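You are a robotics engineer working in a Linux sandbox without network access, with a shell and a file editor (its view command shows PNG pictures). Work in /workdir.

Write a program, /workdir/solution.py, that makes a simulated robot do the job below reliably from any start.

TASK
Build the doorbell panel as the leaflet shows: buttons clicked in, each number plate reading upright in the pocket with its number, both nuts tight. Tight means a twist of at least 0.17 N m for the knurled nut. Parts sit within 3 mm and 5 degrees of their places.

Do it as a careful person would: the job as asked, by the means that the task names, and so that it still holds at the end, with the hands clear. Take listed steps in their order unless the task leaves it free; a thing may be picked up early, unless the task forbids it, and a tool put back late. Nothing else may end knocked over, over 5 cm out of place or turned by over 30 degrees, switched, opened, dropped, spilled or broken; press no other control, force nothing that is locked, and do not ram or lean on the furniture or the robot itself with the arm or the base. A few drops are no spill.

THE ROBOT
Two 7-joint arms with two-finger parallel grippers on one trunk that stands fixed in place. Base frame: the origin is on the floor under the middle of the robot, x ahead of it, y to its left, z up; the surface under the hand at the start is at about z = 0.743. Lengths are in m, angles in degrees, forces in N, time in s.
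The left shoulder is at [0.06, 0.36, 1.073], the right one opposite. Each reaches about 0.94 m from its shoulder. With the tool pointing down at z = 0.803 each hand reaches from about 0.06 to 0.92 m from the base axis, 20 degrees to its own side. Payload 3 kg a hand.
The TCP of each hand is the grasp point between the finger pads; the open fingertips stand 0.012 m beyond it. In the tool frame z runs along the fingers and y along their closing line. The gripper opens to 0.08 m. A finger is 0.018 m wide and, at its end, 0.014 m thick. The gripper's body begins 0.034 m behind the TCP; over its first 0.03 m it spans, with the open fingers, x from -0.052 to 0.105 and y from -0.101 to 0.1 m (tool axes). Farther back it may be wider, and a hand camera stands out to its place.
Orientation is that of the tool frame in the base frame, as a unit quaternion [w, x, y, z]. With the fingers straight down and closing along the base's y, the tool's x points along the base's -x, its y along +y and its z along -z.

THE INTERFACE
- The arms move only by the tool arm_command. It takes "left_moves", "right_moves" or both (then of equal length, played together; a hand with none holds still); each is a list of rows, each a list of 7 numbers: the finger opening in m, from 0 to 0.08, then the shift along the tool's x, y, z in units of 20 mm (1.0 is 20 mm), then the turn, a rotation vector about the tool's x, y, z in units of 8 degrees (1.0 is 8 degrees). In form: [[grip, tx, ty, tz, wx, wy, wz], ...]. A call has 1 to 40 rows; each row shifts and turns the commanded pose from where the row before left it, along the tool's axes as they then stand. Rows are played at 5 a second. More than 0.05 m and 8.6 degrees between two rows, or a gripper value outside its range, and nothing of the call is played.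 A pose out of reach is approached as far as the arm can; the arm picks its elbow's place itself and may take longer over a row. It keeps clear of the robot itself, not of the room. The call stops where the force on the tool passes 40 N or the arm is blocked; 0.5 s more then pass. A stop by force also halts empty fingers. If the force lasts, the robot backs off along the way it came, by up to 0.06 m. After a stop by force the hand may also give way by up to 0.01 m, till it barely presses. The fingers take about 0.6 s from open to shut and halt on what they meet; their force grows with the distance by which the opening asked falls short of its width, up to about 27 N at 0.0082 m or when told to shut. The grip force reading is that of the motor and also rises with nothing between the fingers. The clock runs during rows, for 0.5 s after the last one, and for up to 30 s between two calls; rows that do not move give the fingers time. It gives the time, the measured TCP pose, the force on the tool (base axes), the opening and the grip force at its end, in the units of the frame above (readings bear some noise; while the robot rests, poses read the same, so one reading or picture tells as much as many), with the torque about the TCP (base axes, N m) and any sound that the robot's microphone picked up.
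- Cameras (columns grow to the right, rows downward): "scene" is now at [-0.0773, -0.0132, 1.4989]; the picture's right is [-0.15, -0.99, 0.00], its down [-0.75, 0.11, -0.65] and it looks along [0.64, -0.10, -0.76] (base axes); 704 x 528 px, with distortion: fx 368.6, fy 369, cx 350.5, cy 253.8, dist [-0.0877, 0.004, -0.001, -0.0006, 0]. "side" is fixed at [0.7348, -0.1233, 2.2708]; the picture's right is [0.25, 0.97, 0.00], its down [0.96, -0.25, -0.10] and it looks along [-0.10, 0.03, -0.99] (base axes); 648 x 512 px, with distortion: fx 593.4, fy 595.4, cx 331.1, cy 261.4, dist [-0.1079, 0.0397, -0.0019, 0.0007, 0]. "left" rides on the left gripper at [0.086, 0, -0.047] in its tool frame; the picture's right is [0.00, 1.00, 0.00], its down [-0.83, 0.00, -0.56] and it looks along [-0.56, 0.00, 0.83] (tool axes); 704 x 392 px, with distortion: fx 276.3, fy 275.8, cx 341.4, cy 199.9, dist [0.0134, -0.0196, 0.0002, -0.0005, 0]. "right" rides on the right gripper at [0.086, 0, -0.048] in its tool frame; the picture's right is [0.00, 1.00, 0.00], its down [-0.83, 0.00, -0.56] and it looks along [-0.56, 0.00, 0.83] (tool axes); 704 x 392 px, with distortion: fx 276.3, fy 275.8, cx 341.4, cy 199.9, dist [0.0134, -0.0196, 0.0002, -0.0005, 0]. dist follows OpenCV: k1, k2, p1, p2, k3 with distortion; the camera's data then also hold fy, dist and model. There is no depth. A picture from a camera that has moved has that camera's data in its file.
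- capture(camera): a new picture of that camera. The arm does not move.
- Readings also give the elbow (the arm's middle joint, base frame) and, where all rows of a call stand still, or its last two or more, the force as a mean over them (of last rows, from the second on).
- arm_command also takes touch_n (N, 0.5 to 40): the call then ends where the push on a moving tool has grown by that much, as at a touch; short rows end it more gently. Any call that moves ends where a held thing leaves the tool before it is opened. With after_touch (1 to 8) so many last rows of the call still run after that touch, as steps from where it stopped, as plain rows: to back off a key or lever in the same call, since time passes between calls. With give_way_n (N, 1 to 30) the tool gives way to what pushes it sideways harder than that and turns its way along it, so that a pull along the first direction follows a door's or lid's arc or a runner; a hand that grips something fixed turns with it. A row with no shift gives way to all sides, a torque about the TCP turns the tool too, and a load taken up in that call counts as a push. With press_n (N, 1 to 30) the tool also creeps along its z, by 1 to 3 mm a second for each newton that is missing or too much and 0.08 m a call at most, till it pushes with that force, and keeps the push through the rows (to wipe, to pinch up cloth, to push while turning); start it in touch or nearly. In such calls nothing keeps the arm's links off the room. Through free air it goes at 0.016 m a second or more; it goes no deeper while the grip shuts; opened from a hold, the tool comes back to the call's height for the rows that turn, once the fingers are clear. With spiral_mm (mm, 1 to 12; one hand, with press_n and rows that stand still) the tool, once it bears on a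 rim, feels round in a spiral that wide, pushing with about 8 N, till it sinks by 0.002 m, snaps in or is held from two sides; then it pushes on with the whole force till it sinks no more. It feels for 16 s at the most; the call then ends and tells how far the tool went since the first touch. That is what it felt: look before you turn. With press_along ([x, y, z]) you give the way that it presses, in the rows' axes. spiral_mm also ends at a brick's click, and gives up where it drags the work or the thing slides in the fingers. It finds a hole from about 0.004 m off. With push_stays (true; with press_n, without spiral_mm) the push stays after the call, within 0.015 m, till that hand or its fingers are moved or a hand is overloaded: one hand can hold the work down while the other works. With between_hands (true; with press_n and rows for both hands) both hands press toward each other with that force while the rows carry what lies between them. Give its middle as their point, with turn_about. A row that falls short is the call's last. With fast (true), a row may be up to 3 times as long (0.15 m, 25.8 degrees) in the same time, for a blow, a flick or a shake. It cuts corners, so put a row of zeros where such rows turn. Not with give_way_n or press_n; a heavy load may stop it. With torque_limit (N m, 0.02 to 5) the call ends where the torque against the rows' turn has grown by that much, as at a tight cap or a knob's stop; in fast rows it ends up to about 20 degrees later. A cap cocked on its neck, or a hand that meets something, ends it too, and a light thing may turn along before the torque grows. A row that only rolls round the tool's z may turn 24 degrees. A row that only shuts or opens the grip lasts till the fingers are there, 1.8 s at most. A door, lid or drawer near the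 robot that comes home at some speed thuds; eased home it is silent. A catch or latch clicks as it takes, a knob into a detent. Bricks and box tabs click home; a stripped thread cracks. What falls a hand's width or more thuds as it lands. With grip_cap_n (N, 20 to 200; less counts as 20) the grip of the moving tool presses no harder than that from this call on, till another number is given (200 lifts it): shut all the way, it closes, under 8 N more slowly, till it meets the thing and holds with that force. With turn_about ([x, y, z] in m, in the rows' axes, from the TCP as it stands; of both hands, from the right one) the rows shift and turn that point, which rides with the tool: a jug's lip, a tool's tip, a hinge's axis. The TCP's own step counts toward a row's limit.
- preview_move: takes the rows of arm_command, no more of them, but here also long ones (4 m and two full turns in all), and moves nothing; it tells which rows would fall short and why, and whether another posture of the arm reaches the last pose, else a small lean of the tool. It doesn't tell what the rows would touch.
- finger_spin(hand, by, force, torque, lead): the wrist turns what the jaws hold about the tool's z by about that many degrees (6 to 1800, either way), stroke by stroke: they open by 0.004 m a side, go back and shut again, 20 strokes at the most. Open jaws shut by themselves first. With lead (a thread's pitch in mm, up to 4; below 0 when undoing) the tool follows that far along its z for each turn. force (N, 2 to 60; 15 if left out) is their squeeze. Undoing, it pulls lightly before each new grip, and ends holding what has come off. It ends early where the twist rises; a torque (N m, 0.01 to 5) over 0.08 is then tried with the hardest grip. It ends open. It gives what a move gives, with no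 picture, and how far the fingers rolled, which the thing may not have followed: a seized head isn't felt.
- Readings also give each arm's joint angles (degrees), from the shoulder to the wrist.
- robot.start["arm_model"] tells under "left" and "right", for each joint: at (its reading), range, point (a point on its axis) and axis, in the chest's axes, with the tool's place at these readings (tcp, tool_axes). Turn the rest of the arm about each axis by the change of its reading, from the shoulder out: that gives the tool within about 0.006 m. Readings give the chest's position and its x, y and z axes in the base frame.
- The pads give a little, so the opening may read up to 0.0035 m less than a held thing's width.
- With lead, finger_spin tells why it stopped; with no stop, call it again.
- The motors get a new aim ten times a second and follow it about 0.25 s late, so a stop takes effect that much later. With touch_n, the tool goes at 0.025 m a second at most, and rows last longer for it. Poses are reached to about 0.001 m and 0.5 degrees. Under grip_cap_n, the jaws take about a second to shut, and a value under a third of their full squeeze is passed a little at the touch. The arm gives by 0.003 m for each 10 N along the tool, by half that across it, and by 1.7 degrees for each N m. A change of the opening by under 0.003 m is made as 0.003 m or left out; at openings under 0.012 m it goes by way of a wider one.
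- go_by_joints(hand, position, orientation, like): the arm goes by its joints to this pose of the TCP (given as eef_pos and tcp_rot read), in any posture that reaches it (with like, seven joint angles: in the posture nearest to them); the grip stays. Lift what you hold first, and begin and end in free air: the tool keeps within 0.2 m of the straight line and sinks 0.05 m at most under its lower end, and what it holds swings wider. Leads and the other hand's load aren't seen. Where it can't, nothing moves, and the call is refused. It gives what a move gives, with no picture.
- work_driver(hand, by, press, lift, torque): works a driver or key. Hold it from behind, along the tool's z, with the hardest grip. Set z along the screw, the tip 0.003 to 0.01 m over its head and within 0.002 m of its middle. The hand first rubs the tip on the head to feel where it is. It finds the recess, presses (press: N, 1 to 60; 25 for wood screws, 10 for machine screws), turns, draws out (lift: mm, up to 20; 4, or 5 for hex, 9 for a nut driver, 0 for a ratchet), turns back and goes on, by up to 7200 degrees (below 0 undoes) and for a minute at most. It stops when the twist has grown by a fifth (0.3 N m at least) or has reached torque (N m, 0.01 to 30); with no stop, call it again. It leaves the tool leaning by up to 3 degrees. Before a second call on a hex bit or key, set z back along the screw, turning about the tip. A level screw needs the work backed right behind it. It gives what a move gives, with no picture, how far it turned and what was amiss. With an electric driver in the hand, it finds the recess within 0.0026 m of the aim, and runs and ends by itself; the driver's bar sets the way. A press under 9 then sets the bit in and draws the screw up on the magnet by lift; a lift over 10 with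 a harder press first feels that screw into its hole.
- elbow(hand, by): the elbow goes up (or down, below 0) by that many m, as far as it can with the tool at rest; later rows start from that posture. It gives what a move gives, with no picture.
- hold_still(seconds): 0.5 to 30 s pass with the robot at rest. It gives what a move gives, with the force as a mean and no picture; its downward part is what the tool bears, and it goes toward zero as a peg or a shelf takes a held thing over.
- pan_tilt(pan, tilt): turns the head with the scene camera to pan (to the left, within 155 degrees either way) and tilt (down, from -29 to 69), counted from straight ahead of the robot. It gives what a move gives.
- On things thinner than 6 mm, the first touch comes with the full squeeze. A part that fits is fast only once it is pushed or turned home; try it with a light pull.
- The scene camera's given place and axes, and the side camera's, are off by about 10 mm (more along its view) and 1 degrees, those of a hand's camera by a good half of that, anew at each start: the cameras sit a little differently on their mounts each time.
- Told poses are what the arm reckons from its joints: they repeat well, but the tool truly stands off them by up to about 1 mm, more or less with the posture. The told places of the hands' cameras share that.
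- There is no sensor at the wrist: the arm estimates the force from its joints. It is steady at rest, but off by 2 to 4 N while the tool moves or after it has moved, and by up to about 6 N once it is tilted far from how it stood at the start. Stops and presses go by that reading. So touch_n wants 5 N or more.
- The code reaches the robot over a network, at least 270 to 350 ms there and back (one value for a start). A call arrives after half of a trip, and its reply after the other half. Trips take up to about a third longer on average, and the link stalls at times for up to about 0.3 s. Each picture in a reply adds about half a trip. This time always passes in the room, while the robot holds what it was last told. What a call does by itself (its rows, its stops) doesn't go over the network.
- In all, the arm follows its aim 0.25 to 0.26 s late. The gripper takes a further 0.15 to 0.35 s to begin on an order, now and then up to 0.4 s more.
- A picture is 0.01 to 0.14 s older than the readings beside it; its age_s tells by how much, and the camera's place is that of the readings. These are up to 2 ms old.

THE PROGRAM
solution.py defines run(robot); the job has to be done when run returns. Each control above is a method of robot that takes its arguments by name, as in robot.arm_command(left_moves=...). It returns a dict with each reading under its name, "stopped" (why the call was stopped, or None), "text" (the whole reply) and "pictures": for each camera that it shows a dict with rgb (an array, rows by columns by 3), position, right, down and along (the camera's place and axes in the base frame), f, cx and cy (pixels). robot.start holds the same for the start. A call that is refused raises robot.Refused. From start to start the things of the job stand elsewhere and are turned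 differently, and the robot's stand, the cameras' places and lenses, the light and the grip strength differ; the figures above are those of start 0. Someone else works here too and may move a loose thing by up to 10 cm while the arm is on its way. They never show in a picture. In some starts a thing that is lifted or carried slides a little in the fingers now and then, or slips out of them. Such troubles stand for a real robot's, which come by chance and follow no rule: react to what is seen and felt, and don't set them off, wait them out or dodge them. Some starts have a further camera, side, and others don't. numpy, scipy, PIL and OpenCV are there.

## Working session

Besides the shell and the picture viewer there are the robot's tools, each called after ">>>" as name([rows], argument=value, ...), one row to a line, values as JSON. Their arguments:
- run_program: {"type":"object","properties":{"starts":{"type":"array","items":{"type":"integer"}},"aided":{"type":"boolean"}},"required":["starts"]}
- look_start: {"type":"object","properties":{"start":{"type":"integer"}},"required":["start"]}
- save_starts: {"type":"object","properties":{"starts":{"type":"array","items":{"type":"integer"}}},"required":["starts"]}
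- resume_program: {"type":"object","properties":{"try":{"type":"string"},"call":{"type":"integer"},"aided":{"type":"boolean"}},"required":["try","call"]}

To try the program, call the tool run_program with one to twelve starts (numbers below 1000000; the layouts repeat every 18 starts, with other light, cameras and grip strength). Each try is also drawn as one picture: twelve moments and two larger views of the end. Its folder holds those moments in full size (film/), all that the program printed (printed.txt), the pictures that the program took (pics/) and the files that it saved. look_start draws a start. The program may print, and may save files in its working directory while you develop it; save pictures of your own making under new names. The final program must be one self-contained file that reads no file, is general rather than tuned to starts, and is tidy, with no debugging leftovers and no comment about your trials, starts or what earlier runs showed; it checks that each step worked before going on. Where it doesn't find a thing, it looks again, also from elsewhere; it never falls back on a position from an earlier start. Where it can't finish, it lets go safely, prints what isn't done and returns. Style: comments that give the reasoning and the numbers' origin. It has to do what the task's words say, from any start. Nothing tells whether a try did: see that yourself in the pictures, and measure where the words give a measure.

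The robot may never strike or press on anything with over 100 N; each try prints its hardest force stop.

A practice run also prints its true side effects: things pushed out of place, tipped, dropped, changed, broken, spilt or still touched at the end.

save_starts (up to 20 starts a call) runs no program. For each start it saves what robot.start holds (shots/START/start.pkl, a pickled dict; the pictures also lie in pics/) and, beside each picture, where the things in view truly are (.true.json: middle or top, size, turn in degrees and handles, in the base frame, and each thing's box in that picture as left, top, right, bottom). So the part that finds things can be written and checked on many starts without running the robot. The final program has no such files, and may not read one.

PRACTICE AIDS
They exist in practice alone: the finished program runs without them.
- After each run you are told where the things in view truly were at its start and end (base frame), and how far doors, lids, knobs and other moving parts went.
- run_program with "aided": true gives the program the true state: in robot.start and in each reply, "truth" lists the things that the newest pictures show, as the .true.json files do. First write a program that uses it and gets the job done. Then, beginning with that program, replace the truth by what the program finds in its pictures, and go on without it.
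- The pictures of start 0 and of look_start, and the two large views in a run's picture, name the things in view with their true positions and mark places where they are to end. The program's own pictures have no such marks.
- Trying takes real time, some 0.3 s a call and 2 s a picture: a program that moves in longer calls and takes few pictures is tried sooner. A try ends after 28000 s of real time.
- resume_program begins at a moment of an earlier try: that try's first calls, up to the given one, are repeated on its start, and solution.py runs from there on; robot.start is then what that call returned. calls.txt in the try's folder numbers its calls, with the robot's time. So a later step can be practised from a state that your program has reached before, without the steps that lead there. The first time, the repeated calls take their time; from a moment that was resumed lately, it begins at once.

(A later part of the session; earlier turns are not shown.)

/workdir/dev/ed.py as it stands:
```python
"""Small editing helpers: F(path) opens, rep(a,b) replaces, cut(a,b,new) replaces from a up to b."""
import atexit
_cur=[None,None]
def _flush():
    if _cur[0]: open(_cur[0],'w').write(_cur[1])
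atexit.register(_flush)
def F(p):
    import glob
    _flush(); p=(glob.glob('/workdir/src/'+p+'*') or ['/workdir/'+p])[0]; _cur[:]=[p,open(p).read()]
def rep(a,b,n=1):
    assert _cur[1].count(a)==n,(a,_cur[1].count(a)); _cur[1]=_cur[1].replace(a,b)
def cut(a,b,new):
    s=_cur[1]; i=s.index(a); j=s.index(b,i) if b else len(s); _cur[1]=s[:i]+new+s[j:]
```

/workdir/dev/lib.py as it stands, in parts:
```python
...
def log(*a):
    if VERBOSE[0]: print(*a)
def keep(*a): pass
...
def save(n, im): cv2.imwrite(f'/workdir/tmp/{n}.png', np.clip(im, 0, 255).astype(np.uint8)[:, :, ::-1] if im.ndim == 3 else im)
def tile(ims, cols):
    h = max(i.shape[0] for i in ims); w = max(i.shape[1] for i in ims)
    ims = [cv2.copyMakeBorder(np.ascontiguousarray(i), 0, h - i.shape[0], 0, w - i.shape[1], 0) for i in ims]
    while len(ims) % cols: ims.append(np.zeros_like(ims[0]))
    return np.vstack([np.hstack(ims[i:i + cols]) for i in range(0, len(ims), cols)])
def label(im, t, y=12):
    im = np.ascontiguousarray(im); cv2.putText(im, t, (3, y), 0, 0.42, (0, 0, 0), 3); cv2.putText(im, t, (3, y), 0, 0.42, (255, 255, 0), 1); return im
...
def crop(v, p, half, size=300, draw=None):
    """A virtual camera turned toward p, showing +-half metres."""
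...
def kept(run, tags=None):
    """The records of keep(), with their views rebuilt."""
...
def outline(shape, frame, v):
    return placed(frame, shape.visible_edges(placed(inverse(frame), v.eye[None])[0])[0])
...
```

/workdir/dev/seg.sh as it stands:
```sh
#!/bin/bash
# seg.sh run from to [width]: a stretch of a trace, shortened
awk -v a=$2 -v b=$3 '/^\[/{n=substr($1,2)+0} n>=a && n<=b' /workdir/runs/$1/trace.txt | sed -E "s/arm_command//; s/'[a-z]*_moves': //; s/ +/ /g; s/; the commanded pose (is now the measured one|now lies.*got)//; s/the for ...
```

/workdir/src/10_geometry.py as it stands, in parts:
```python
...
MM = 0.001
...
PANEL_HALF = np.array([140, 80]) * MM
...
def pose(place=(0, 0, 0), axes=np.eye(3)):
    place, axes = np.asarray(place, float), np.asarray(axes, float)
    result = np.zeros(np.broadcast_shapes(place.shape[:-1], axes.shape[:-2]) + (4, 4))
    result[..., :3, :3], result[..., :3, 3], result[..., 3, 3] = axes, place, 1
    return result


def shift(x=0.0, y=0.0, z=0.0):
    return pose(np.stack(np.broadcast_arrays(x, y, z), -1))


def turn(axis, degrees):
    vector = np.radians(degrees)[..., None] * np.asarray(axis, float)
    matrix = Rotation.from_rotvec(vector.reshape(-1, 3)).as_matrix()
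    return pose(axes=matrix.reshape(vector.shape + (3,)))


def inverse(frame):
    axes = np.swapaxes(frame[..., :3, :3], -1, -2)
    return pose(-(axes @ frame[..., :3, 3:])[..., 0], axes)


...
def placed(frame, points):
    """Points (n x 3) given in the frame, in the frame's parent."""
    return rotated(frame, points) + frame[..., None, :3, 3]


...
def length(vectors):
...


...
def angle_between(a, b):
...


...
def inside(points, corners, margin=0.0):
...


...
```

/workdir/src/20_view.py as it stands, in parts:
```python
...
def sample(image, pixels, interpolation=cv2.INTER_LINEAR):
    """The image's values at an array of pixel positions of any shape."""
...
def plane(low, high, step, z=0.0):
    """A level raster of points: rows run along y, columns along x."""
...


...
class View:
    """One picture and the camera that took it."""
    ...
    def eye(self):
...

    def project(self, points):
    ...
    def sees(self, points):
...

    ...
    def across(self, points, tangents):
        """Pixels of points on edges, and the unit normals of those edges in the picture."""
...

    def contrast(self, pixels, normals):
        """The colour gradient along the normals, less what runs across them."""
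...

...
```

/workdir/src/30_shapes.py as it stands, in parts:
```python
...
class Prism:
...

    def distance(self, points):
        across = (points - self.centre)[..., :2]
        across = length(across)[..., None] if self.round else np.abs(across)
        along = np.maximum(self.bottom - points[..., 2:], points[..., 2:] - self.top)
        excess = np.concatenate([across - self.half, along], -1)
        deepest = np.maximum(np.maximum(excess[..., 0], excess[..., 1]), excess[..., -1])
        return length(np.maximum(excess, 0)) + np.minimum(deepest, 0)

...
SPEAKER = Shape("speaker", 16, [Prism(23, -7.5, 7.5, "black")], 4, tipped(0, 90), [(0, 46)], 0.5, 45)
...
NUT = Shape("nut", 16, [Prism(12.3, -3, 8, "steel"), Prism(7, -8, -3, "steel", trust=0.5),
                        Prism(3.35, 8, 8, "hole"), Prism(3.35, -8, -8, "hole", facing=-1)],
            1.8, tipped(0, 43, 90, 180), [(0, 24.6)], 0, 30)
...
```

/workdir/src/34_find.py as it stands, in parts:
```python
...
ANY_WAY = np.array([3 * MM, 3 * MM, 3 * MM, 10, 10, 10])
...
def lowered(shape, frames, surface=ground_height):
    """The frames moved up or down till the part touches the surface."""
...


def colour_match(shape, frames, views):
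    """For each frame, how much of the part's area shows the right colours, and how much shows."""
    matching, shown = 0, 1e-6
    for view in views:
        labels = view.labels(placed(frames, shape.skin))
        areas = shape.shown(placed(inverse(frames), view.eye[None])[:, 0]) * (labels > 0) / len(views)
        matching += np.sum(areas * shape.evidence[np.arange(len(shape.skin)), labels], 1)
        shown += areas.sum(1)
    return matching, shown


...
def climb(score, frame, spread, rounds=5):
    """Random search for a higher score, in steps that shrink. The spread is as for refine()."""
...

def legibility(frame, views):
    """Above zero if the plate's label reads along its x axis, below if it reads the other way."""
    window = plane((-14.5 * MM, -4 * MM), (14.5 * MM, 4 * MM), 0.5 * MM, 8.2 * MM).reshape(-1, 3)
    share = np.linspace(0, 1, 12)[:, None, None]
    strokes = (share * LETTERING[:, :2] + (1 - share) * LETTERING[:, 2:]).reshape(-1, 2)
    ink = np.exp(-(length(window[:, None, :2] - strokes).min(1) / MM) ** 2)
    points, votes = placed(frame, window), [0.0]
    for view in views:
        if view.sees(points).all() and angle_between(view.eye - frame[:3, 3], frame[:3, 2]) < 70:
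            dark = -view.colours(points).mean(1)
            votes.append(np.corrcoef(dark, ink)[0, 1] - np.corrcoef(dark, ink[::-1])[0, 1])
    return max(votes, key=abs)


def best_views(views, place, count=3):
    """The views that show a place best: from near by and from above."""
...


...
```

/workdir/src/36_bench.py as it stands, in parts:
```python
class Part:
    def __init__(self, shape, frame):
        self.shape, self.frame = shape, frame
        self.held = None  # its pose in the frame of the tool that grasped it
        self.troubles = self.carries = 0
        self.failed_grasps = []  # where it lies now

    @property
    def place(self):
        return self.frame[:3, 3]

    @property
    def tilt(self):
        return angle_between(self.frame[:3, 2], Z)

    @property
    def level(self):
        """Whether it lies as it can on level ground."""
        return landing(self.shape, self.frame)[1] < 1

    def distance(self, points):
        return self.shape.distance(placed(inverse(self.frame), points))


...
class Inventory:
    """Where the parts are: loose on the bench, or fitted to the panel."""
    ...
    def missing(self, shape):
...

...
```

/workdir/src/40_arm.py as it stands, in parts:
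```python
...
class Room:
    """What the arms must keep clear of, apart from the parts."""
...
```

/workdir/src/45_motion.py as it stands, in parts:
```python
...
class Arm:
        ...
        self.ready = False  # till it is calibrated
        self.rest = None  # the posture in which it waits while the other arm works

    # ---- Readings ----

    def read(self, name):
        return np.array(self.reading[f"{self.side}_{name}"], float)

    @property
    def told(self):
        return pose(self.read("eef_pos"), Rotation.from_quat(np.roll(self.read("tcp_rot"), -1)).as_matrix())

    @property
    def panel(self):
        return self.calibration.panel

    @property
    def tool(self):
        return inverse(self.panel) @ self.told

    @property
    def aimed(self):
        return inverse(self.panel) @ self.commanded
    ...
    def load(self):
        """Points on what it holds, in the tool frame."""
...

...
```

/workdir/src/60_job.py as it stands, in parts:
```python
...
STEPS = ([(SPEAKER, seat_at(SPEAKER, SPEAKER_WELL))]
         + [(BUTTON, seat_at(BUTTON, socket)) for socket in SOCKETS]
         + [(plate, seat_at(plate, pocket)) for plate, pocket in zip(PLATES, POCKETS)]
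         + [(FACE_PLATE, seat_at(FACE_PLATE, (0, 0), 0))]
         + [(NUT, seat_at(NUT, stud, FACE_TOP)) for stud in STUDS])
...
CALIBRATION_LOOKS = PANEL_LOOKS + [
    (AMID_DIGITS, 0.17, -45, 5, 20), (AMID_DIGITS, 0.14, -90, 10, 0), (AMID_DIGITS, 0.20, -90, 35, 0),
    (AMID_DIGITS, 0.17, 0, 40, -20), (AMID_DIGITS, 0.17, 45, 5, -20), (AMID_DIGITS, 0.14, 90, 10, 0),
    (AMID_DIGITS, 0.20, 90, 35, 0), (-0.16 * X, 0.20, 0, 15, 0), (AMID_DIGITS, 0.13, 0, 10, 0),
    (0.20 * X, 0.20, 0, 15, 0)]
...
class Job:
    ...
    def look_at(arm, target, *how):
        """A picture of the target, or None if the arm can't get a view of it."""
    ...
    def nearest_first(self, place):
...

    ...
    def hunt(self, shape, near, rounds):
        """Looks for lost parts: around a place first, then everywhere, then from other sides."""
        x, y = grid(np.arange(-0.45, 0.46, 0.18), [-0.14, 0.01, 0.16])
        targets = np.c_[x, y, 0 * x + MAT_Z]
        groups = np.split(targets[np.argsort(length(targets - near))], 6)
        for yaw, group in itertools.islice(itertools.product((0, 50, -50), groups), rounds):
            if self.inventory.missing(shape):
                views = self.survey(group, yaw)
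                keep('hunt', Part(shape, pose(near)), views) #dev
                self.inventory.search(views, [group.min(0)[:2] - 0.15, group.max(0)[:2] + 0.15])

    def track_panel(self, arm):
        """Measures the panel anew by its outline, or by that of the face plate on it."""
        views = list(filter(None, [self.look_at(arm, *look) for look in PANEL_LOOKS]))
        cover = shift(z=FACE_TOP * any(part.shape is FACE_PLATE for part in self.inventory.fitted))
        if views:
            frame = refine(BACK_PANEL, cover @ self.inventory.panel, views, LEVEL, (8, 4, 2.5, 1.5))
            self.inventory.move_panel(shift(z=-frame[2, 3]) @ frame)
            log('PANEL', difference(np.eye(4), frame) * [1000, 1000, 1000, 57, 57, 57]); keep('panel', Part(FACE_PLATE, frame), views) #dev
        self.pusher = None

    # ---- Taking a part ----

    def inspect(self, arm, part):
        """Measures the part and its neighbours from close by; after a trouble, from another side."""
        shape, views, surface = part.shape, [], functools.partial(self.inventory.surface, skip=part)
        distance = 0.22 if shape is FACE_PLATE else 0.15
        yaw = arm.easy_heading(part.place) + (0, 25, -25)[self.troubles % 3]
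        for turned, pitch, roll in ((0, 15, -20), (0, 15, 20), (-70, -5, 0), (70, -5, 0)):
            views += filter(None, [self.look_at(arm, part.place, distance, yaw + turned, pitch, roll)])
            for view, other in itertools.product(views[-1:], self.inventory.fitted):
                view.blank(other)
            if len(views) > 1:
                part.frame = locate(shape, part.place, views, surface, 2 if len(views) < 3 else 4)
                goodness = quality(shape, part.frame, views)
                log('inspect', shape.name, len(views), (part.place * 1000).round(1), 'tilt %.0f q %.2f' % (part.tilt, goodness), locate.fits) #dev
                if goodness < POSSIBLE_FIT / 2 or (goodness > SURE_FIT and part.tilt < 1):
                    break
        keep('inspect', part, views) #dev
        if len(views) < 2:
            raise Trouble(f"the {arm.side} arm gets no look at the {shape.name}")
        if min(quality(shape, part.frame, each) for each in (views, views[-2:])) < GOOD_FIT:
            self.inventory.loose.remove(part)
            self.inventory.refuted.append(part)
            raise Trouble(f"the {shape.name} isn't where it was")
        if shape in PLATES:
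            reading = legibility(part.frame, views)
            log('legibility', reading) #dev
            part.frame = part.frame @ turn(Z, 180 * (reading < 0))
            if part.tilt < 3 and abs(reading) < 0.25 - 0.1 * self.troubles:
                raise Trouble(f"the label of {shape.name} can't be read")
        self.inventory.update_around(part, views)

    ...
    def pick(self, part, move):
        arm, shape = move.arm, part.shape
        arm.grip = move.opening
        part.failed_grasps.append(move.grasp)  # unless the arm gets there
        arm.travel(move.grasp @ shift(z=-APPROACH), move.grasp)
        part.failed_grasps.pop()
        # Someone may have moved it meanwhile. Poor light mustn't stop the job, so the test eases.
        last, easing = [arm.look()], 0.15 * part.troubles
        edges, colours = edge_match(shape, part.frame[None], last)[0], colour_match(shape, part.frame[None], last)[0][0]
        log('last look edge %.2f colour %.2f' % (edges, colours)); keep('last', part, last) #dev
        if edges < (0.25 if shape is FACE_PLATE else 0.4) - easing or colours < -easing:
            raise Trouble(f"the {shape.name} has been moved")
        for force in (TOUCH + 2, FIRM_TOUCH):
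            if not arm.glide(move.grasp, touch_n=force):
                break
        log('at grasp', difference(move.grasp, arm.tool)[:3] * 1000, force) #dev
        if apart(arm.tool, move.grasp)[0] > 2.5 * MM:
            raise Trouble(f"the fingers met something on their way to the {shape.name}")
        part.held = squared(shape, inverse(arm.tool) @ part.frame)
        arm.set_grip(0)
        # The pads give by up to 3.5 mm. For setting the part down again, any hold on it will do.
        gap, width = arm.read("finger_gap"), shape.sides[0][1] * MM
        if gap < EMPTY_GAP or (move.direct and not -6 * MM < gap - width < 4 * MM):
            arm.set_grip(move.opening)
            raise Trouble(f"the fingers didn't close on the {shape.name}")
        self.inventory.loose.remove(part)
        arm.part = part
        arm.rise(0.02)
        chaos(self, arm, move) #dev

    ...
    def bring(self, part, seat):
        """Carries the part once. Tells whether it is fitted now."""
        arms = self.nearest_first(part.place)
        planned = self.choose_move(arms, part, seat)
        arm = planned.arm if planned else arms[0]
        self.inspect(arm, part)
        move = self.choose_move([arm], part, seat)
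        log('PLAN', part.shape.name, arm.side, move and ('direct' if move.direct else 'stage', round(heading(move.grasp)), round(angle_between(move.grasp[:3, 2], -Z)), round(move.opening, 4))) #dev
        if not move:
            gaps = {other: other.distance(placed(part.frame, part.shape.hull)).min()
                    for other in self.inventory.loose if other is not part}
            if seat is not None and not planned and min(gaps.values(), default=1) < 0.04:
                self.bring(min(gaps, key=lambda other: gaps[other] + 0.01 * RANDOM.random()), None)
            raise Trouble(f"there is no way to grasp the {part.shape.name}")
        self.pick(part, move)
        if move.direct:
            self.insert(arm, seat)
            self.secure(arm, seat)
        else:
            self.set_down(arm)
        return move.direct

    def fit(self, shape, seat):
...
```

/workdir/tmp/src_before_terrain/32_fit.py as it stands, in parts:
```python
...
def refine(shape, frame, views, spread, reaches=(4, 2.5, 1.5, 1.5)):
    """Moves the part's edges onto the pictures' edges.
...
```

View /workdir/tmp/a.png

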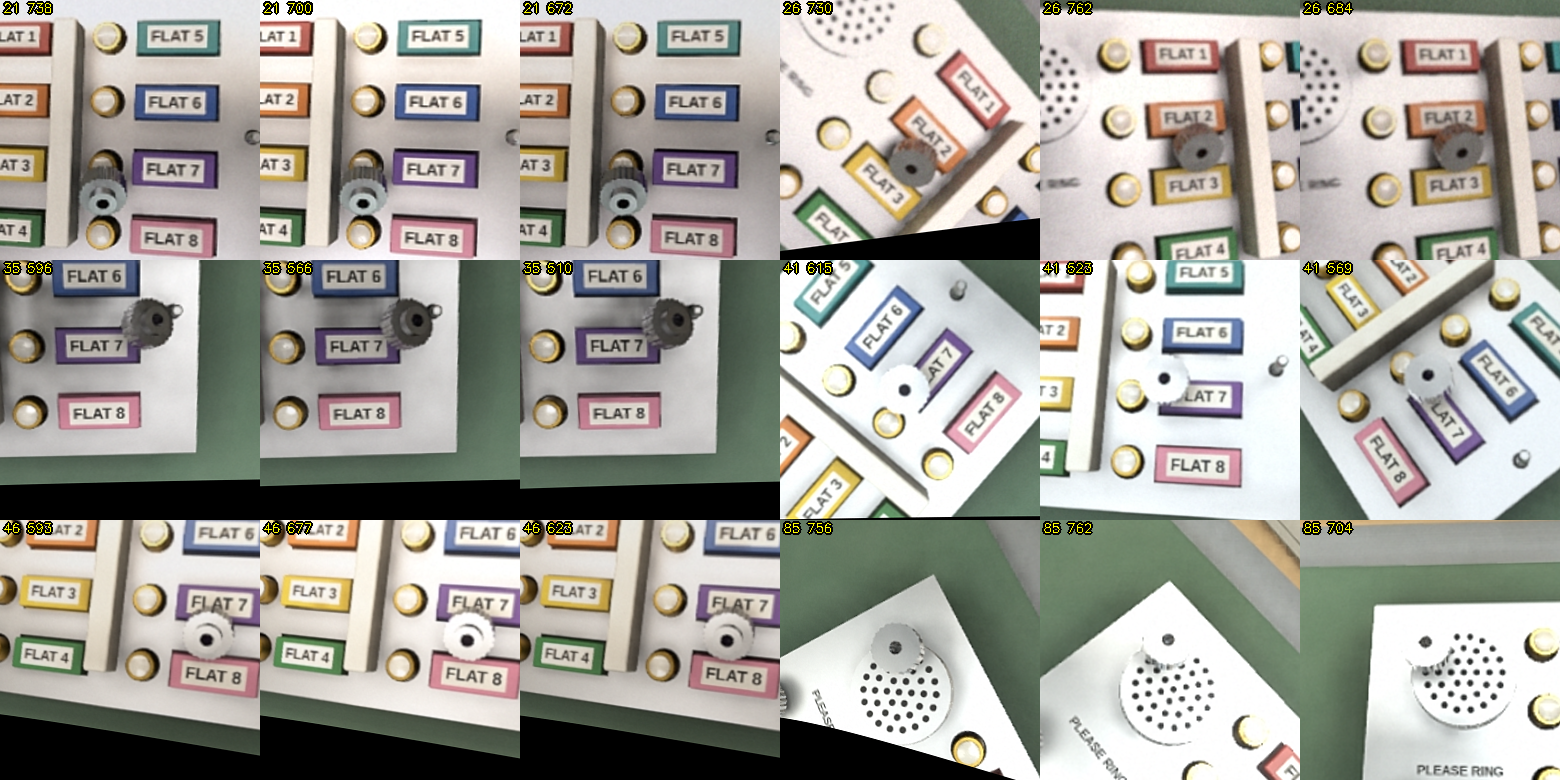

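```bash
cd /workdir && cat > tmp/ring.py <<'E'
exec(open('/workdir/dev/lib.py').read())
from scipy.ndimage import maximum_filter
D=pickle.load(open('/workdir/tmp/nutviews.pkl','rb'))
def mk(d):
    v=View.__new__(View); v.__dict__.update(d); return v
CASES={s:(NUT,p,[mk(d) for d in vs]) for s,(p,vs) in D.items()}
R=kept('032_start208',['hunt']); CASES['208']=(SPEAKER,np.array([.015,.006,.008]),[v for r in R if 109<r['n']<240 for v in r['views']]); del R
def distinct(vs,n=6):
    out=[]
    for v in best_views(vs,np.zeros(3),40):
        if all(length(v.eye-o.eye)>.04 for o in out): out.append(v)
    return out[:n]
def ring_score(radius,views,points):
    score=0
    for view,outward in itertools.product(views,turn(Z,np.arange(0,360,30))[:,:3,0]):
        score=score+np.tanh(view.contrast(*view.across(points+radius*outward,np.cross(Z,outward)))/0.09)/12
    return score/np.maximum(sum(v.sees(points) for v in views),3)
def blob_score(radius,views,points):
    score=0
    for v in views:
        g=np.log(v.rgb.max(2).astype(np.float32)+20); s=radius*v.focal[0]/v.eye[2]
        k=cv2.getStructuringElement(cv2.MORPH_ELLIPSE,(int(1.5*s)*2+1,)*2)
        g=cv2.GaussianBlur(g,(0,0),.3*s)
        d=cv2.GaussianBlur(g,(0,0),1.3*s)-cv2.GaussianBlur(g,(0,0),.4*s)
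        score=score+np.tanh(sample(d,v.project(points))/.5)*v.sees(points)
    return score/np.maximum(sum(v.sees(points) for v in views),3)
if __name__=='__main__':
  for s,(shape,p,vs) in CASES.items():
    views=distinct(vs); print(s,len(views),[v.n for v in views])
    for f in (ring_score,blob_score)[:1+(shape is NUT)]:
        t=time.time()
        pts=np.array([plane(-PANEL_HALF,PANEL_HALF,1.5*MM,z) for z in np.arange(9,30,2)*MM]).astype(np.float32)
        sc=f(3.35*MM if shape is NUT else 23*MM,views,pts)
        pk=(sc>=maximum_filter(sc,(7,5,5)))&(sc>.05); o=np.argsort(-sc[pk]); P=pts[pk][o]; S=sc[pk][o]
        print('  ',f.__name__,'%.0fs'%(time.time()-t),' '.join('%s%.2f%s'%('*' if length(q[:2]-p[:2])<.03 else '',c,(q*1000).round().astype(int).tolist()) for q,c in zip(P[:6],S)))
E
python3 tmp/ring.py
```

```text
21 4 [738, 730, 682, 695]
   ring_score 1s 0.81[50, -35, 23] 0.78[97, 19, 11] 0.78[97, -53, 11] 0.75[4, -53, 11] 0.73[97, 55, 11] 0.70[-6, -53, 9]
   blob_score 0s 0.92[50, -35, 23] 0.69[82, -42, 9] 0.68[97, -42, 9] 0.66[58, -44, 29] 0.65[72, -42, 9] 0.62[55, -44, 15]
26 6 [730, 767, 733, 805, 738, 743]
   ring_score 2s *0.87[-6, -2, 21] 0.78[6, -54, 11] 0.75[73, 18, 11] 0.74[97, 18, 11] 0.71[-84, 18, 15] 0.71[97, -54, 11]
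   blob_score 0s *0.80[-6, -2, 21] 0.62[56, 49, 15] 0.58[7, 43, 9] 0.58[55, 43, 19] 0.57[98, 43, 9] 0.56[18, -62, 15]
35 6 [596, 563, 608, 598, 623, 516]
   ring_score 2s 0.86[115, -4, 23] 0.77[-32, -22, 19] 0.76[-34, 44, 19] *0.75[97, -53, 11] 0.75[97, 19, 11] 0.75[-47, -16, 9]
   blob_score 0s 0.79[115, -4, 23] 0.69[92, 44, 9] 0.69[80, 44, 9] 0.69[72, 44, 9] 0.65[-4, 44, 9] 0.64[-28, -41, 29]
41 6 [615, 574, 523, 632, 569, 577]
   ring_score 2s *1.00[67, -12, 25] 0.88[97, -54, 9] 0.77[97, 19, 11] 0.69[97, 55, 11] 0.69[85, -54, 9] 0.68[4, -54, 9]
   blob_score 0s *0.92[67, -12, 25] 0.60[56, 16, 13] 0.58[55, -50, 9] 0.58[32, -56, 13] 0.58[-32, 49, 15] 0.58[-32, -20, 13]
46 6 [593, 674, 679, 626, 700, 697]
   ring_score 2s 0.94[80, -36, 23] 0.79[97, 19, 11] 0.78[72, 56, 11] 0.75[97, 55, 11] 0.72[85, 19, 11] 0.72[-35, 49, 11]
   blob_score 0s 0.92[82, -36, 23] 0.68[100, 44, 9] 0.67[72, 44, 9] 0.67[82, 44, 9] 0.61[85, 8, 9] 0.60[73, 8, 9]
85 6 [762, 734, 768, 736, 740, 726]
   ring_score 2s *0.95[-108, 48, 29] 0.80[97, -53, 9] *0.78[-98, 43, 17] *0.77[-112, 54, 9] 0.75[97, 19, 9] *0.73[-92, 42, 17]
   blob_score 0s *0.85[-108, 48, 29] 0.68[19, -42, 27] 0.59[74, 44, 9] 0.57[88, 44, 9] 0.57[96, 44, 9] 0.56[-29, -41, 27]
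208 6 [224, 171, 211, 205, 226, 181]
   ring_score 2s *0.61[14, 7, 15] 0.45[-80, 32, 9] 0.44[-108, 54, 9] 0.42[86, 42, 9] 0.41[78, 2, 9] 0.40[88, 32, 21]
```

```bash
cd /workdir && cat > tmp/e.py <<'E'
exec(open('/workdir/dev/ed.py').read())
F('34')
rep('''def colour_match(shape, frames, views):
    """For each frame, how much of the part's area shows the right colours, and how much shows."""
''','''def camouflaged(shape, place):
    """Whether the part has the colour of its background: the speaker the panel's, a nut the face plate's."""
    return shape in (SPEAKER, NUT) and inside(place, [-PANEL_HALF, PANEL_HALF])


def colour_match(shape, frames, views):
    """For each frame, how much of the part's area shows the right colours, and how much shows."""
''')
rep('''def legibility(frame, views):
''','''def ringed_places(radius, corners, views):
    """Points over the panel around which the views show a level ring of that radius, the surest first."""
    points = np.array([plane(*corners, 1.5 * MM, z) for z in np.arange(9, 32, 2) * MM], np.float32)
    rings = sum(np.tanh(view.contrast(*view.across(points + radius * outward, np.cross(Z, outward))) / 0.09)
                for view in views for outward in turn(Z, np.arange(0, 360, 30))[:, :3, 0])
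    rings /= 12 * np.maximum(sum(view.sees(points) for view in views), min(len(views), 3))
    peaks = (rings >= maximum_filter(rings, (7, 5, 5))) & (rings > 0.3)
    return points[peaks][np.argsort(-rings[peaks])]


def locate_by_ring(shape, corners, views, surface):
    """The pose of a camouflaged part between the corners, from the speaker's rim or a nut's hole; or None."""
    face = shape.prisms[-1]
    leans = plane((-60, -60), (60, 60), 10).reshape(-1, 3)
    leans = turn(leans, np.ones(len(leans))) @ shift(z=-abs(face.top))
    leans = np.concatenate([leans, leans @ turn(X, 180)]) if shape is NUT else leans
    by_edges, fits = functools.partial(edge_match, shape, views=views), []
    for place in ringed_places(face.half[0], corners, views)[:8]:
        frames = pose(place) @ leans
        resting = frames[np.abs(lowered(shape, frames, surface) - frames)[:, 2, 3] < 4 * MM]
        for frame in sorted(resting, key=lambda frame: -by_edges(frame[None])[0])[:3]:
            fits.append(refine(shape, climb(by_edges, frame, ANY_WAY / 3, 4), views, ANY_WAY, (3, 2, 1.5)))
    locate_by_ring.fits = [(round(float(by_edges(f[None])[0]), 2), (f[:3, 3] * 1000).round().tolist(), round(angle_between(f[:3, 2], Z))) for f in fits] #dev
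    return max(fits, key=lambda frame: by_edges(frame[None])[0], default=None)


def legibility(frame, views):
''')
E
python3 tmp/e.py; sed -n 1,110p src/10_geometry.py
```

```text
"""Builds the doorbell panel in the leaflet's order: speaker, eight buttons, number
plates 1-4 and 5-8, face plate, two knurled nuts.

Everything is planned in the frame of the back panel as it lies at first: the origin
is the middle of its top, x runs to the right as its digits read, y away from the
reader, z up. The panel also serves as the target on which each hand camera is
calibrated. Parts are found by fitting their edges to the hand cameras' pictures. A part
that can't go straight to its place (tipped over, or out of the placing arm's reach) is
first set down on the mat, as often as it takes to right it.

Lengths are in m, angles in degrees, forces in N, unless a name or comment says otherwise.
"""
import functools
import itertools
import re

import cv2
import numpy as np
from scipy.optimize import least_squares
from scipy.spatial.transform import Rotation

MM = 0.001
X, Y, Z = np.eye(3)

# ---- The kit and the bench, measured by triangulation in calibrated hand pictures. ----
PANEL_HALF = np.array([140, 80]) * MM
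ROWS = np.array([54, 18, -18, -54]) * MM
SOCKETS = np.array([[x * MM, y] for x in (-46, 47) for y in ROWS])
POCKETS = np.array([[x * MM, y] for x in (-8, 85) for y in ROWS])  # numbered 1 to 8
SPEAKER_WELL = np.array([-88, 36]) * MM
POCKET_HALF, SOCKET_RADIUS, WELL_RADIUS = np.array([25, 12]) * MM, 9 * MM, 24 * MM
STUDS = np.array([[-118, -40], [126, 0]]) * MM
STUD_TOP = 20 * MM
FLOOR = -6 * MM  # of sockets, pockets and the well
MAT_Z, BENCH_Z = -30 * MM, -39 * MM
MAT = np.array([[-0.450, -0.215], [0.410, 0.125]])  # lower and upper corner
TAPE = np.array([[-0.320, 0.125], [0.180, 0.165]])
BENCH = np.array([[-0.610, -0.245], [0.770, 0.515]])
# Centroid of each printed digit from the middle of its pocket.
DIGIT_OFFSETS = np.array([[-0.27, -0.62], [-0.04, -0.20], [0.38, -0.06], [0.33, -0.21],
                          [-0.18, 0.18], [-0.45, -0.13], [-0.11, 1.62], [-0.22, 0.04]]) * MM
DIGITS = np.c_[POCKETS + DIGIT_OFFSETS, np.full(8, -5.5 * MM)]
# The bench's height is told as about 0.743 m; this only seeds the search for the panel.
PANEL_HEIGHT_GUESS = 0.743 - BENCH_Z

# ---- The gripper, from the robot's description. ----
TIP = 12 * MM  # fingertips beyond the TCP
FINGER_HALF_WIDTH, FINGER_THICKNESS = 9 * MM, 14 * MM
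OPEN = 80 * MM
EMPTY_GAP = 8 * MM  # well under the thinnest handle, the face plate's bar


class Trouble(Exception):
    """A step didn't work out; the caller looks again and retries."""


class NoWay(Trouble):
    """No clear way to a pose was found; nothing has moved."""


# ======================================================================================
# Poses: 4 x 4 matrices, singly or stacked
# ======================================================================================

def pose(place=(0, 0, 0), axes=np.eye(3)):
    place, axes = np.asarray(place, float), np.asarray(axes, float)
    result = np.zeros(np.broadcast_shapes(place.shape[:-1], axes.shape[:-2]) + (4, 4))
    result[..., :3, :3], result[..., :3, 3], result[..., 3, 3] = axes, place, 1
    return result


def shift(x=0.0, y=0.0, z=0.0):
    return pose(np.stack(np.broadcast_arrays(x, y, z), -1))


def turn(axis, degrees):
    vector = np.radians(degrees)[..., None] * np.asarray(axis, float)
    matrix = Rotation.from_rotvec(vector.reshape(-1, 3)).as_matrix()
    return pose(axes=matrix.reshape(vector.shape + (3,)))


def inverse(frame):
    axes = np.swapaxes(frame[..., :3, :3], -1, -2)
    return pose(-(axes @ frame[..., :3, 3:])[..., 0], axes)


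def rotated(frame, vectors):
    return np.asarray(vectors) @ np.swapaxes(frame[..., :3, :3], -1, -2)


def placed(frame, points):
    """Points (n x 3) given in the frame, in the frame's parent."""
    return rotated(frame, points) + frame[..., None, :3, 3]


def rotation_vector(frame):
    """In radians."""
    matrix = frame[..., :3, :3]
    return Rotation.from_matrix(matrix.reshape(-1, 3, 3)).as_rotvec().reshape(matrix.shape[:-1])


def difference(start, end):
    """Shift and rotation vector (radians), both in the parent's axes, from start to end."""
    return np.concatenate([end[..., :3, 3] - start[..., :3, 3],
                           rotation_vector(end @ inverse(start))], -1)


def nudged(frame, step):
    """The frame shifted and turned about its own origin: the reverse of difference()."""
    spin = turn(step[..., 3:], np.degrees(1.0))
```

```bash
cd /workdir && cat > tmp/e.py <<'E'
exec(open('/workdir/dev/ed.py').read())
F('10'); rep("from scipy.optimize","from scipy.ndimage import maximum_filter\nfrom scipy.optimize")
E
python3 tmp/e.py; cat > tmp/ring2.py <<'E'
__name__='x'; exec(open('/workdir/tmp/ring.py').read())
ims=[]
for s,(shape,p,vs) in CASES.items():
    inv=Inventory(Room())
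    if shape is NUT: inv.fitted=[Part(a,b) for a,b in STEPS[:18]]
    for n in (6,3):
        views=distinct(vs,n); t=time.time()
        f=locate_by_ring(shape,[-PANEL_HALF,PANEL_HALF],views,inv.surface)
        fits=sorted(locate_by_ring.fits,reverse=True); false=[x for x in fits if length(np.array(x[1])-f[:3,3]*1000)>12]
        print(s,n,'%.0fs'%(time.time()-t),fits[:3],'| false',false[:2])
        if n==6: ims+=[label(crop(v,f[:3,3],.035,220,[(outline(shape,f,v),(255,0,0))]),'%s %d'%(s,v.n)) for v in views[:3]]
save('a',tile(ims,6))
E
python3 tmp/ring2.py
```

```text
21 6 3s [(0.72, [49.0, -30.0, 17.0], 145), (0.72, [49.0, -30.0, 17.0], 145), (0.72, [49.0, -30.0, 17.0], 144)] | false []
21 3 3s [(0.72, [49.0, -30.0, 17.0], 145), (0.72, [49.0, -30.0, 17.0], 145), (0.72, [49.0, -30.0, 17.0], 144)] | false []
26 6 4s [(0.77, [-7.0, 2.0, 15.0], 38), (0.76, [-7.0, 2.0, 15.0], 38), (0.76, [-7.0, 2.0, 15.0], 38)] | false []
26 3 3s [(0.8, [-7.0, 2.0, 15.0], 37), (0.79, [-7.0, 2.0, 15.0], 37), (0.79, [-7.0, 2.0, 15.0], 37)] | false [(0.35, [-4.0, 12.0, 22.0], 169), (0.34, [-16.0, 20.0, 22.0], 95)]
35 6 5s [(0.72, [113.0, -6.0, 15.0], 154), (0.72, [113.0, -6.0, 15.0], 153), (0.72, [113.0, -6.0, 15.0], 153)] | false [(0.35, [-29.0, 36.0, 11.0], 60), (0.3, [-28.0, -18.0, 19.0], 83)]
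35 3 3s [(0.73, [113.0, -5.0, 15.0], 154), (0.73, [113.0, -5.0, 15.0], 154), (0.73, [113.0, -5.0, 15.0], 153)] | false []
41 6 4s [(0.59, [67.0, -12.0, 18.0], 1), (0.58, [67.0, -12.0, 18.0], 1), (0.58, [67.0, -12.0, 18.0], 1)] | false []
41 3 3s [(0.65, [66.0, -11.0, 19.0], 12), (0.65, [66.0, -11.0, 19.0], 11), (0.62, [66.0, -11.0, 19.0], 14)] | false []
46 6 4s [(0.59, [81.0, -34.0, 15.0], 156), (0.59, [81.0, -34.0, 15.0], 156), (0.59, [81.0, -34.0, 15.0], 156)] | false []
46 3 3s [(0.59, [81.0, -34.0, 16.0], 155), (0.54, [82.0, -33.0, 16.0], 27), (0.53, [82.0, -33.0, 16.0], 29)] | false []
85 6 4s [(0.53, [-107.0, 46.0, 23.0], 0), (0.53, [-107.0, 46.0, 23.0], 0), (0.53, [-107.0, 46.0, 23.0], 0)] | false []
85 3 3s [(0.53, [-107.0, 46.0, 23.0], 1), (0.52, [-107.0, 46.0, 23.0], 1), (0.51, [-107.0, 46.0, 23.0], 1)] | false []
208 6 3s [(0.68, [14.0, 7.0, 8.0], 2), (0.68, [14.0, 7.0, 8.0], 1), (0.66, [14.0, 7.0, 8.0], 3)] | false [(0.33, [88.0, 35.0, 26.0], 53), (0.32, [86.0, 33.0, 29.0], 62)]
208 3 2s [(0.35, [-65.0, 26.0, 12.0], 11), (0.32, [-62.0, 23.0, 17.0], 13), (0.32, [-62.0, 22.0, 18.0], 14)] | false [(0.29, [-3.0, -36.0, 4.0], 5), (0.28, [-0.0, -37.0, 7.0], 6)]
```

View /workdir/tmp/a.png

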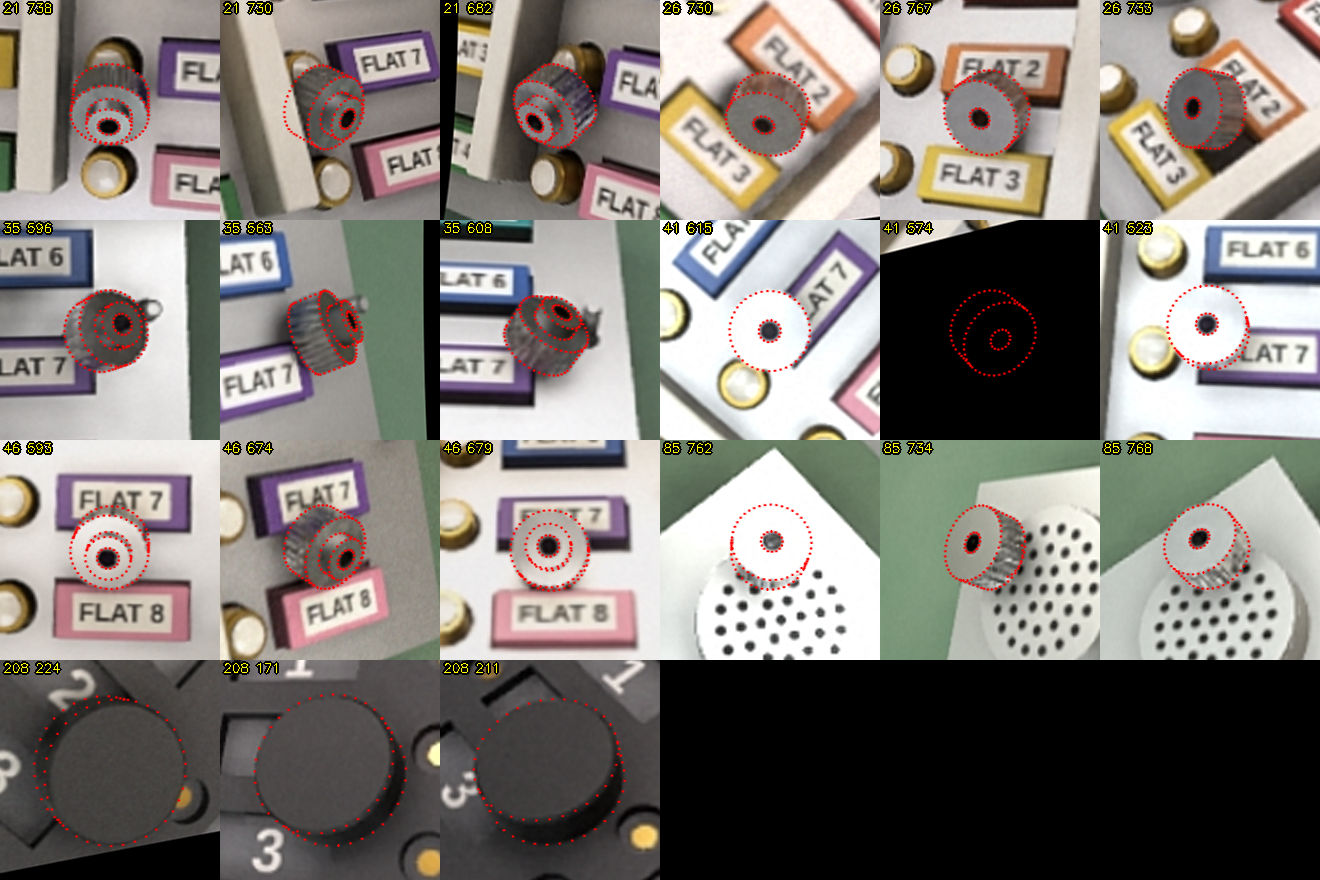

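```bash
cd /workdir && cat > tmp/e.py <<'E'
exec(open('/workdir/dev/ed.py').read())
F('34')
cut('def camouflaged(','def colour_match','')
cut('def ringed_places(','def legibility','''def ringed_places(radius, views):
    """Points over the panel around which the views show a level ring of that radius, the surest first."""
    points = np.array([plane(-PANEL_HALF, PANEL_HALF, 1.5 * MM, z) for z in np.arange(9, 38, 2) * MM], np.float32)
    rings = sum(np.tanh(view.contrast(*view.across(points + radius * outward, np.cross(Z, outward))) / 0.06)
                for view in views for outward in turn(Z, np.arange(0, 360, 20))[:, :3, 0])
    rings = rings / (18 * np.maximum(sum(view.sees(points) for view in views), 4))
    peaks = (rings >= maximum_filter(rings, (7, 5, 5))) & (rings > 0.3)
    return points[peaks][np.argsort(-rings[peaks])]


def locate_by_ring(shape, views, surface):
    """The pose of the speaker or a nut on the panel, by edges alone, starting from its rim or its hole; or None."""
    face, by_edges, fits = shape.prisms[-1], functools.partial(edge_match, shape, views=views), []
    leans = turn(plane((-60, -60), (60, 60), 10).reshape(-1, 3), 1.0) @ shift(z=-abs(face.top))
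    for place in ringed_places(face.half[0], views)[:8]:
        frames = pose(place) @ np.concatenate([leans, leans @ turn(X, 180)] if shape is NUT else [leans])
        afloat = (frames - lowered(shape, frames, surface))[:, 2, 3]
        resting = frames[(afloat > -4 * MM) & (afloat < 10 * MM)]  # a nut may hang on its stud
        for frame in sorted(resting, key=lambda frame: -by_edges(frame[None])[0])[:3]:
            frame = refine(shape, climb(by_edges, frame, ANY_WAY / 3, 4), views, ANY_WAY, (3, 2, 1.5))
            fits.append((by_edges(frame[None])[0], frame))
    locate_by_ring.fits = [(round(float(e), 2), (f[:3, 3] * 1000).round().tolist(), round(angle_between(f[:3, 2], Z))) for e, f in fits] #dev
    log('RING', shape.name, len(views), sorted(locate_by_ring.fits)[::-1][:6:2]) #dev
    share, frame = max(fits, key=lambda fit: fit[0], default=(0, None))
    return frame if share > 0.45 else None  # over half of a true fit's edges show, about a third of a false one's


''')
F('36')
rep('''    def distance(self, points):
        return self.shape.distance(placed(inverse(self.frame), points))
''','''    @property
    def camouflaged(self):
        return self.shape in BLEND_IN and inside(self.place, [-PANEL_HALF, PANEL_HALF])

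    def distance(self, points):
        return self.shape.distance(placed(inverse(self.frame), points))
''')
rep('''class Part:''','''BLEND_IN = SPEAKER, NUT  # the one has the back panel's colour, the other the face plate's


class Part:''')
F('60')
rep('''        for yaw, group in itertools.islice(itertools.product((0, 50, -50), groups), rounds):
''','''        lost = Part(shape, np.eye(4))
        for yaw, group in itertools.islice(itertools.product((0, 50, -50), groups), rounds):
''')
rep('''group.max(0)[:2] + 0.15])
''','''group.max(0)[:2] + 0.15])
            if (self.inventory.missing(shape) and shape in BLEND_IN and group is groups[1]
                    and lost not in self.inventory.loose and self.spot_on_panel(self.arms[0], lost)):
                self.inventory.loose.append(lost)

    def spot_on_panel(self, arm, part):
        """Looks at the panel from all round for a part that blends in there. Tells whether it was found."""
        views = list(filter(None, [self.look_at(arm, *look) for look in CALIBRATION_LOOKS[:10]]))
        surface = functools.partial(self.inventory.surface, skip=part)
        frame = locate_by_ring(part.shape, views, surface) if views else None
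        if frame is not None:
            part.frame = frame
        keep('ring', part, views) #dev
        return frame is not None
''')
rep('''        shape, views, surface = part.shape, [], functools.partial(self.inventory.surface, skip=part)
''','''        if part.camouflaged and self.spot_on_panel(arm, part):
            return
        shape, views, surface = part.shape, [], functools.partial(self.inventory.surface, skip=part)
''')
rep("- easing or colours < -easing:","- easing or (colours < -easing and not part.camouflaged):")
rep('''        arms = self.nearest_first(part.place)
        planned''','''        arms = self.nearest_first(part.place)
        if part.camouflaged:  # it is measured better on the mat
            seat = None
        planned''')
F('tmp/ring2.py'); rep("[-PANEL_HALF,PANEL_HALF],",""); rep("        fits=sorted","        f=np.eye(4) if f is None else f\n        fits=sorted"); rep("(6,3)","(6,4)")
E
python3 tmp/e.py; python3 tmp/ring2.py; bash dev/seg.sh 032_start209 556 570 260
```

```text
21 6 5s [(0.72, [49.0, -30.0, 17.0], 145), (0.72, [49.0, -30.0, 17.0], 145), (0.72, [49.0, -30.0, 17.0], 144)] | false []
21 4 4s [(0.72, [49.0, -30.0, 17.0], 145), (0.72, [49.0, -30.0, 17.0], 145), (0.72, [49.0, -30.0, 17.0], 144)] | false []
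26 6 6s [(0.77, [-7.0, 2.0, 15.0], 38), (0.76, [-7.0, 2.0, 15.0], 38), (0.76, [-7.0, 2.0, 15.0], 38)] | false []
26 4 5s [(0.79, [-7.0, 2.0, 15.0], 37), (0.79, [-7.0, 2.0, 15.0], 37), (0.79, [-7.0, 2.0, 15.0], 37)] | false []
35 6 7s [(0.72, [113.0, -6.0, 15.0], 154), (0.72, [113.0, -6.0, 15.0], 153), (0.72, [113.0, -6.0, 15.0], 153)] | false []
35 4 5s [(0.73, [113.0, -6.0, 15.0], 154), (0.73, [113.0, -6.0, 15.0], 154), (0.73, [113.0, -6.0, 15.0], 154)] | false []
41 6 6s [(0.59, [67.0, -12.0, 18.0], 1), (0.59, [67.0, -12.0, 18.0], 0), (0.57, [67.0, -12.0, 18.0], 1)] | false []
41 4 4s [] | false []
46 6 7s [(0.59, [81.0, -34.0, 15.0], 157), (0.59, [81.0, -34.0, 15.0], 156), (0.54, [82.0, -35.0, 13.0], 9)] | false [(0.32, [-25.0, -18.0, 18.0], 85), (0.27, [-28.0, -24.0, 19.0], 81)]
46 4 5s [(0.59, [81.0, -34.0, 16.0], 156), (0.58, [81.0, -34.0, 16.0], 155), (0.54, [81.0, -33.0, 16.0], 27)] | false []
85 6 7s [(0.53, [-107.0, 46.0, 24.0], 0), (0.52, [-107.0, 46.0, 24.0], 0), (0.52, [-107.0, 46.0, 24.0], 0)] | false []
85 4 5s [(0.53, [-107.0, 46.0, 24.0], 0), (0.53, [-107.0, 46.0, 24.0], 0), (0.52, [-107.0, 46.0, 23.0], 1)] | false []
208 6 5s [(0.68, [14.0, 7.0, 8.0], 2), (0.66, [14.0, 7.0, 8.0], 2), (0.66, [14.0, 7.0, 8.0], 1)] | false [(0.36, [-88.0, 36.0, 6.0], 2), (0.34, [86.0, 34.0, 15.0], 32)]
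208 4 4s [(0.66, [14.0, 7.0, 8.0], 4), (0.66, [14.0, 7.0, 8.0], 3), (0.66, [14.0, 7.0, 8.0], 2)] | false [(0.4, [-79.0, 33.0, 1.0], 1), (0.32, [85.0, 38.0, 6.0], 17)]
[556 1330s] {2} [0.5567, 0.059, 0.8104] F [0.7, 0.0, 0.9] gap 0.0238 36.0  | 
[556 1330s] STANDS True -8.197221397739185
[557 1332s] {1} [0.5567, 0.059, 0.8104] F [0.7, 0.3, 0.0] gap 0.0337 0.0  | 
[558 1333s] {4} [0.5568, 0.0587, 0.8301] F [1.3, 0.6, 0.4] gap 0.0337 0.1  | 
[558 1333s] === STEP 19 nut
[559 1340s] {16} [0.3941, -0.4183, 1.0233] F [1.5, -1.2, 0.4] gap 0.0337 0.1  | 
[560 1345s] {23} [0.324, -0.3386, 0.8648] F [-0.8, 0.6, 1.7] gap 0.0799 0.1  | {'left hand out of reach, approached as far as the arm can': 'row 21 (row 21: the arm would meet the other arm; short by 0.007 m and 0.0 degrees)'}
[561 1346s] {5} [0.3242, -0.3383, 0.865] F [-0.1, 0.8, 0.3] gap 0.0799 0.1  | {'left hand out of reach, approached as far as the arm can': 'row 2 (row 2: the arm would meet the other arm; short by 0.004 m and 0.0 degrees)'}
[562 1347s] {5} [0.3242, -0.3382, 0.8649] F [0.0, 0.7, 0.4] gap 0.0799 0.0  | {'left hand out of reach, approached as far as the arm can': 'row 2 (row 2: the arm would meet the other arm; short by 0.004 m and 0.0 degrees)'}
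[562 1347s] look_at the left arm didn't get there: it fell short
[563 1354s] {26} [0.4446, -0.3217, 0.8621] F [1.8, -1.4, 0.6] gap 0.0799 0.1  | 
[565 1358s] {22} [0.4168, -0.3244, 0.865] F [1.5, -0.6, -0.9] gap 0.0799 0.1  | {'left hand out of reach, approached as far as the arm can': 'row 11 (row 11: the arm would meet the other arm; short by 0.004 m and 6.0 degrees)'}
[566 1359s] {13} [0.4169, -0.3244, 0.8651] F [1.4, -0.5, -0.9] gap 0.0799 0.1  | {'left hand out of reach, approached as far as the arm can': 'row 2 (row 2: the arm would meet the other arm; short by 0.004 m and 6.0 degrees)'}
[567 1360s] {13} [0.4169, -0.3244, 0.8651] F [1.4, -0.6, -0.9] gap 0.0799 0.1  | {'left hand out of reach, approached as far as the arm can': 'row 2 (row 2: the arm would meet the other arm; short by 0.004 m and 6.0 degrees)'}
[567 1360s] look_at the left arm didn't get there: it fell short
[568 1365s] {20} [0.3502, -0.3602, 0.8482] F [0.5, -0.5, 0.7] gap 0.0799 0.0  | 
[569 1365s] inspect nut 2 [ 315. -170. -21.4] tilt 0 q 0.54 [(0.46, 43), (0.49, 43), (0.88, 0), (0.82, 1)]
[569 1365s] PLAN nut left ('stage', -66, 21, np.float64(0.0386))
[570 1372s] {19} [0.3797, -0.3489, 0.7991] F [0.8, 0.4, 0.1] gap 0.0385 0.0  | 
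```

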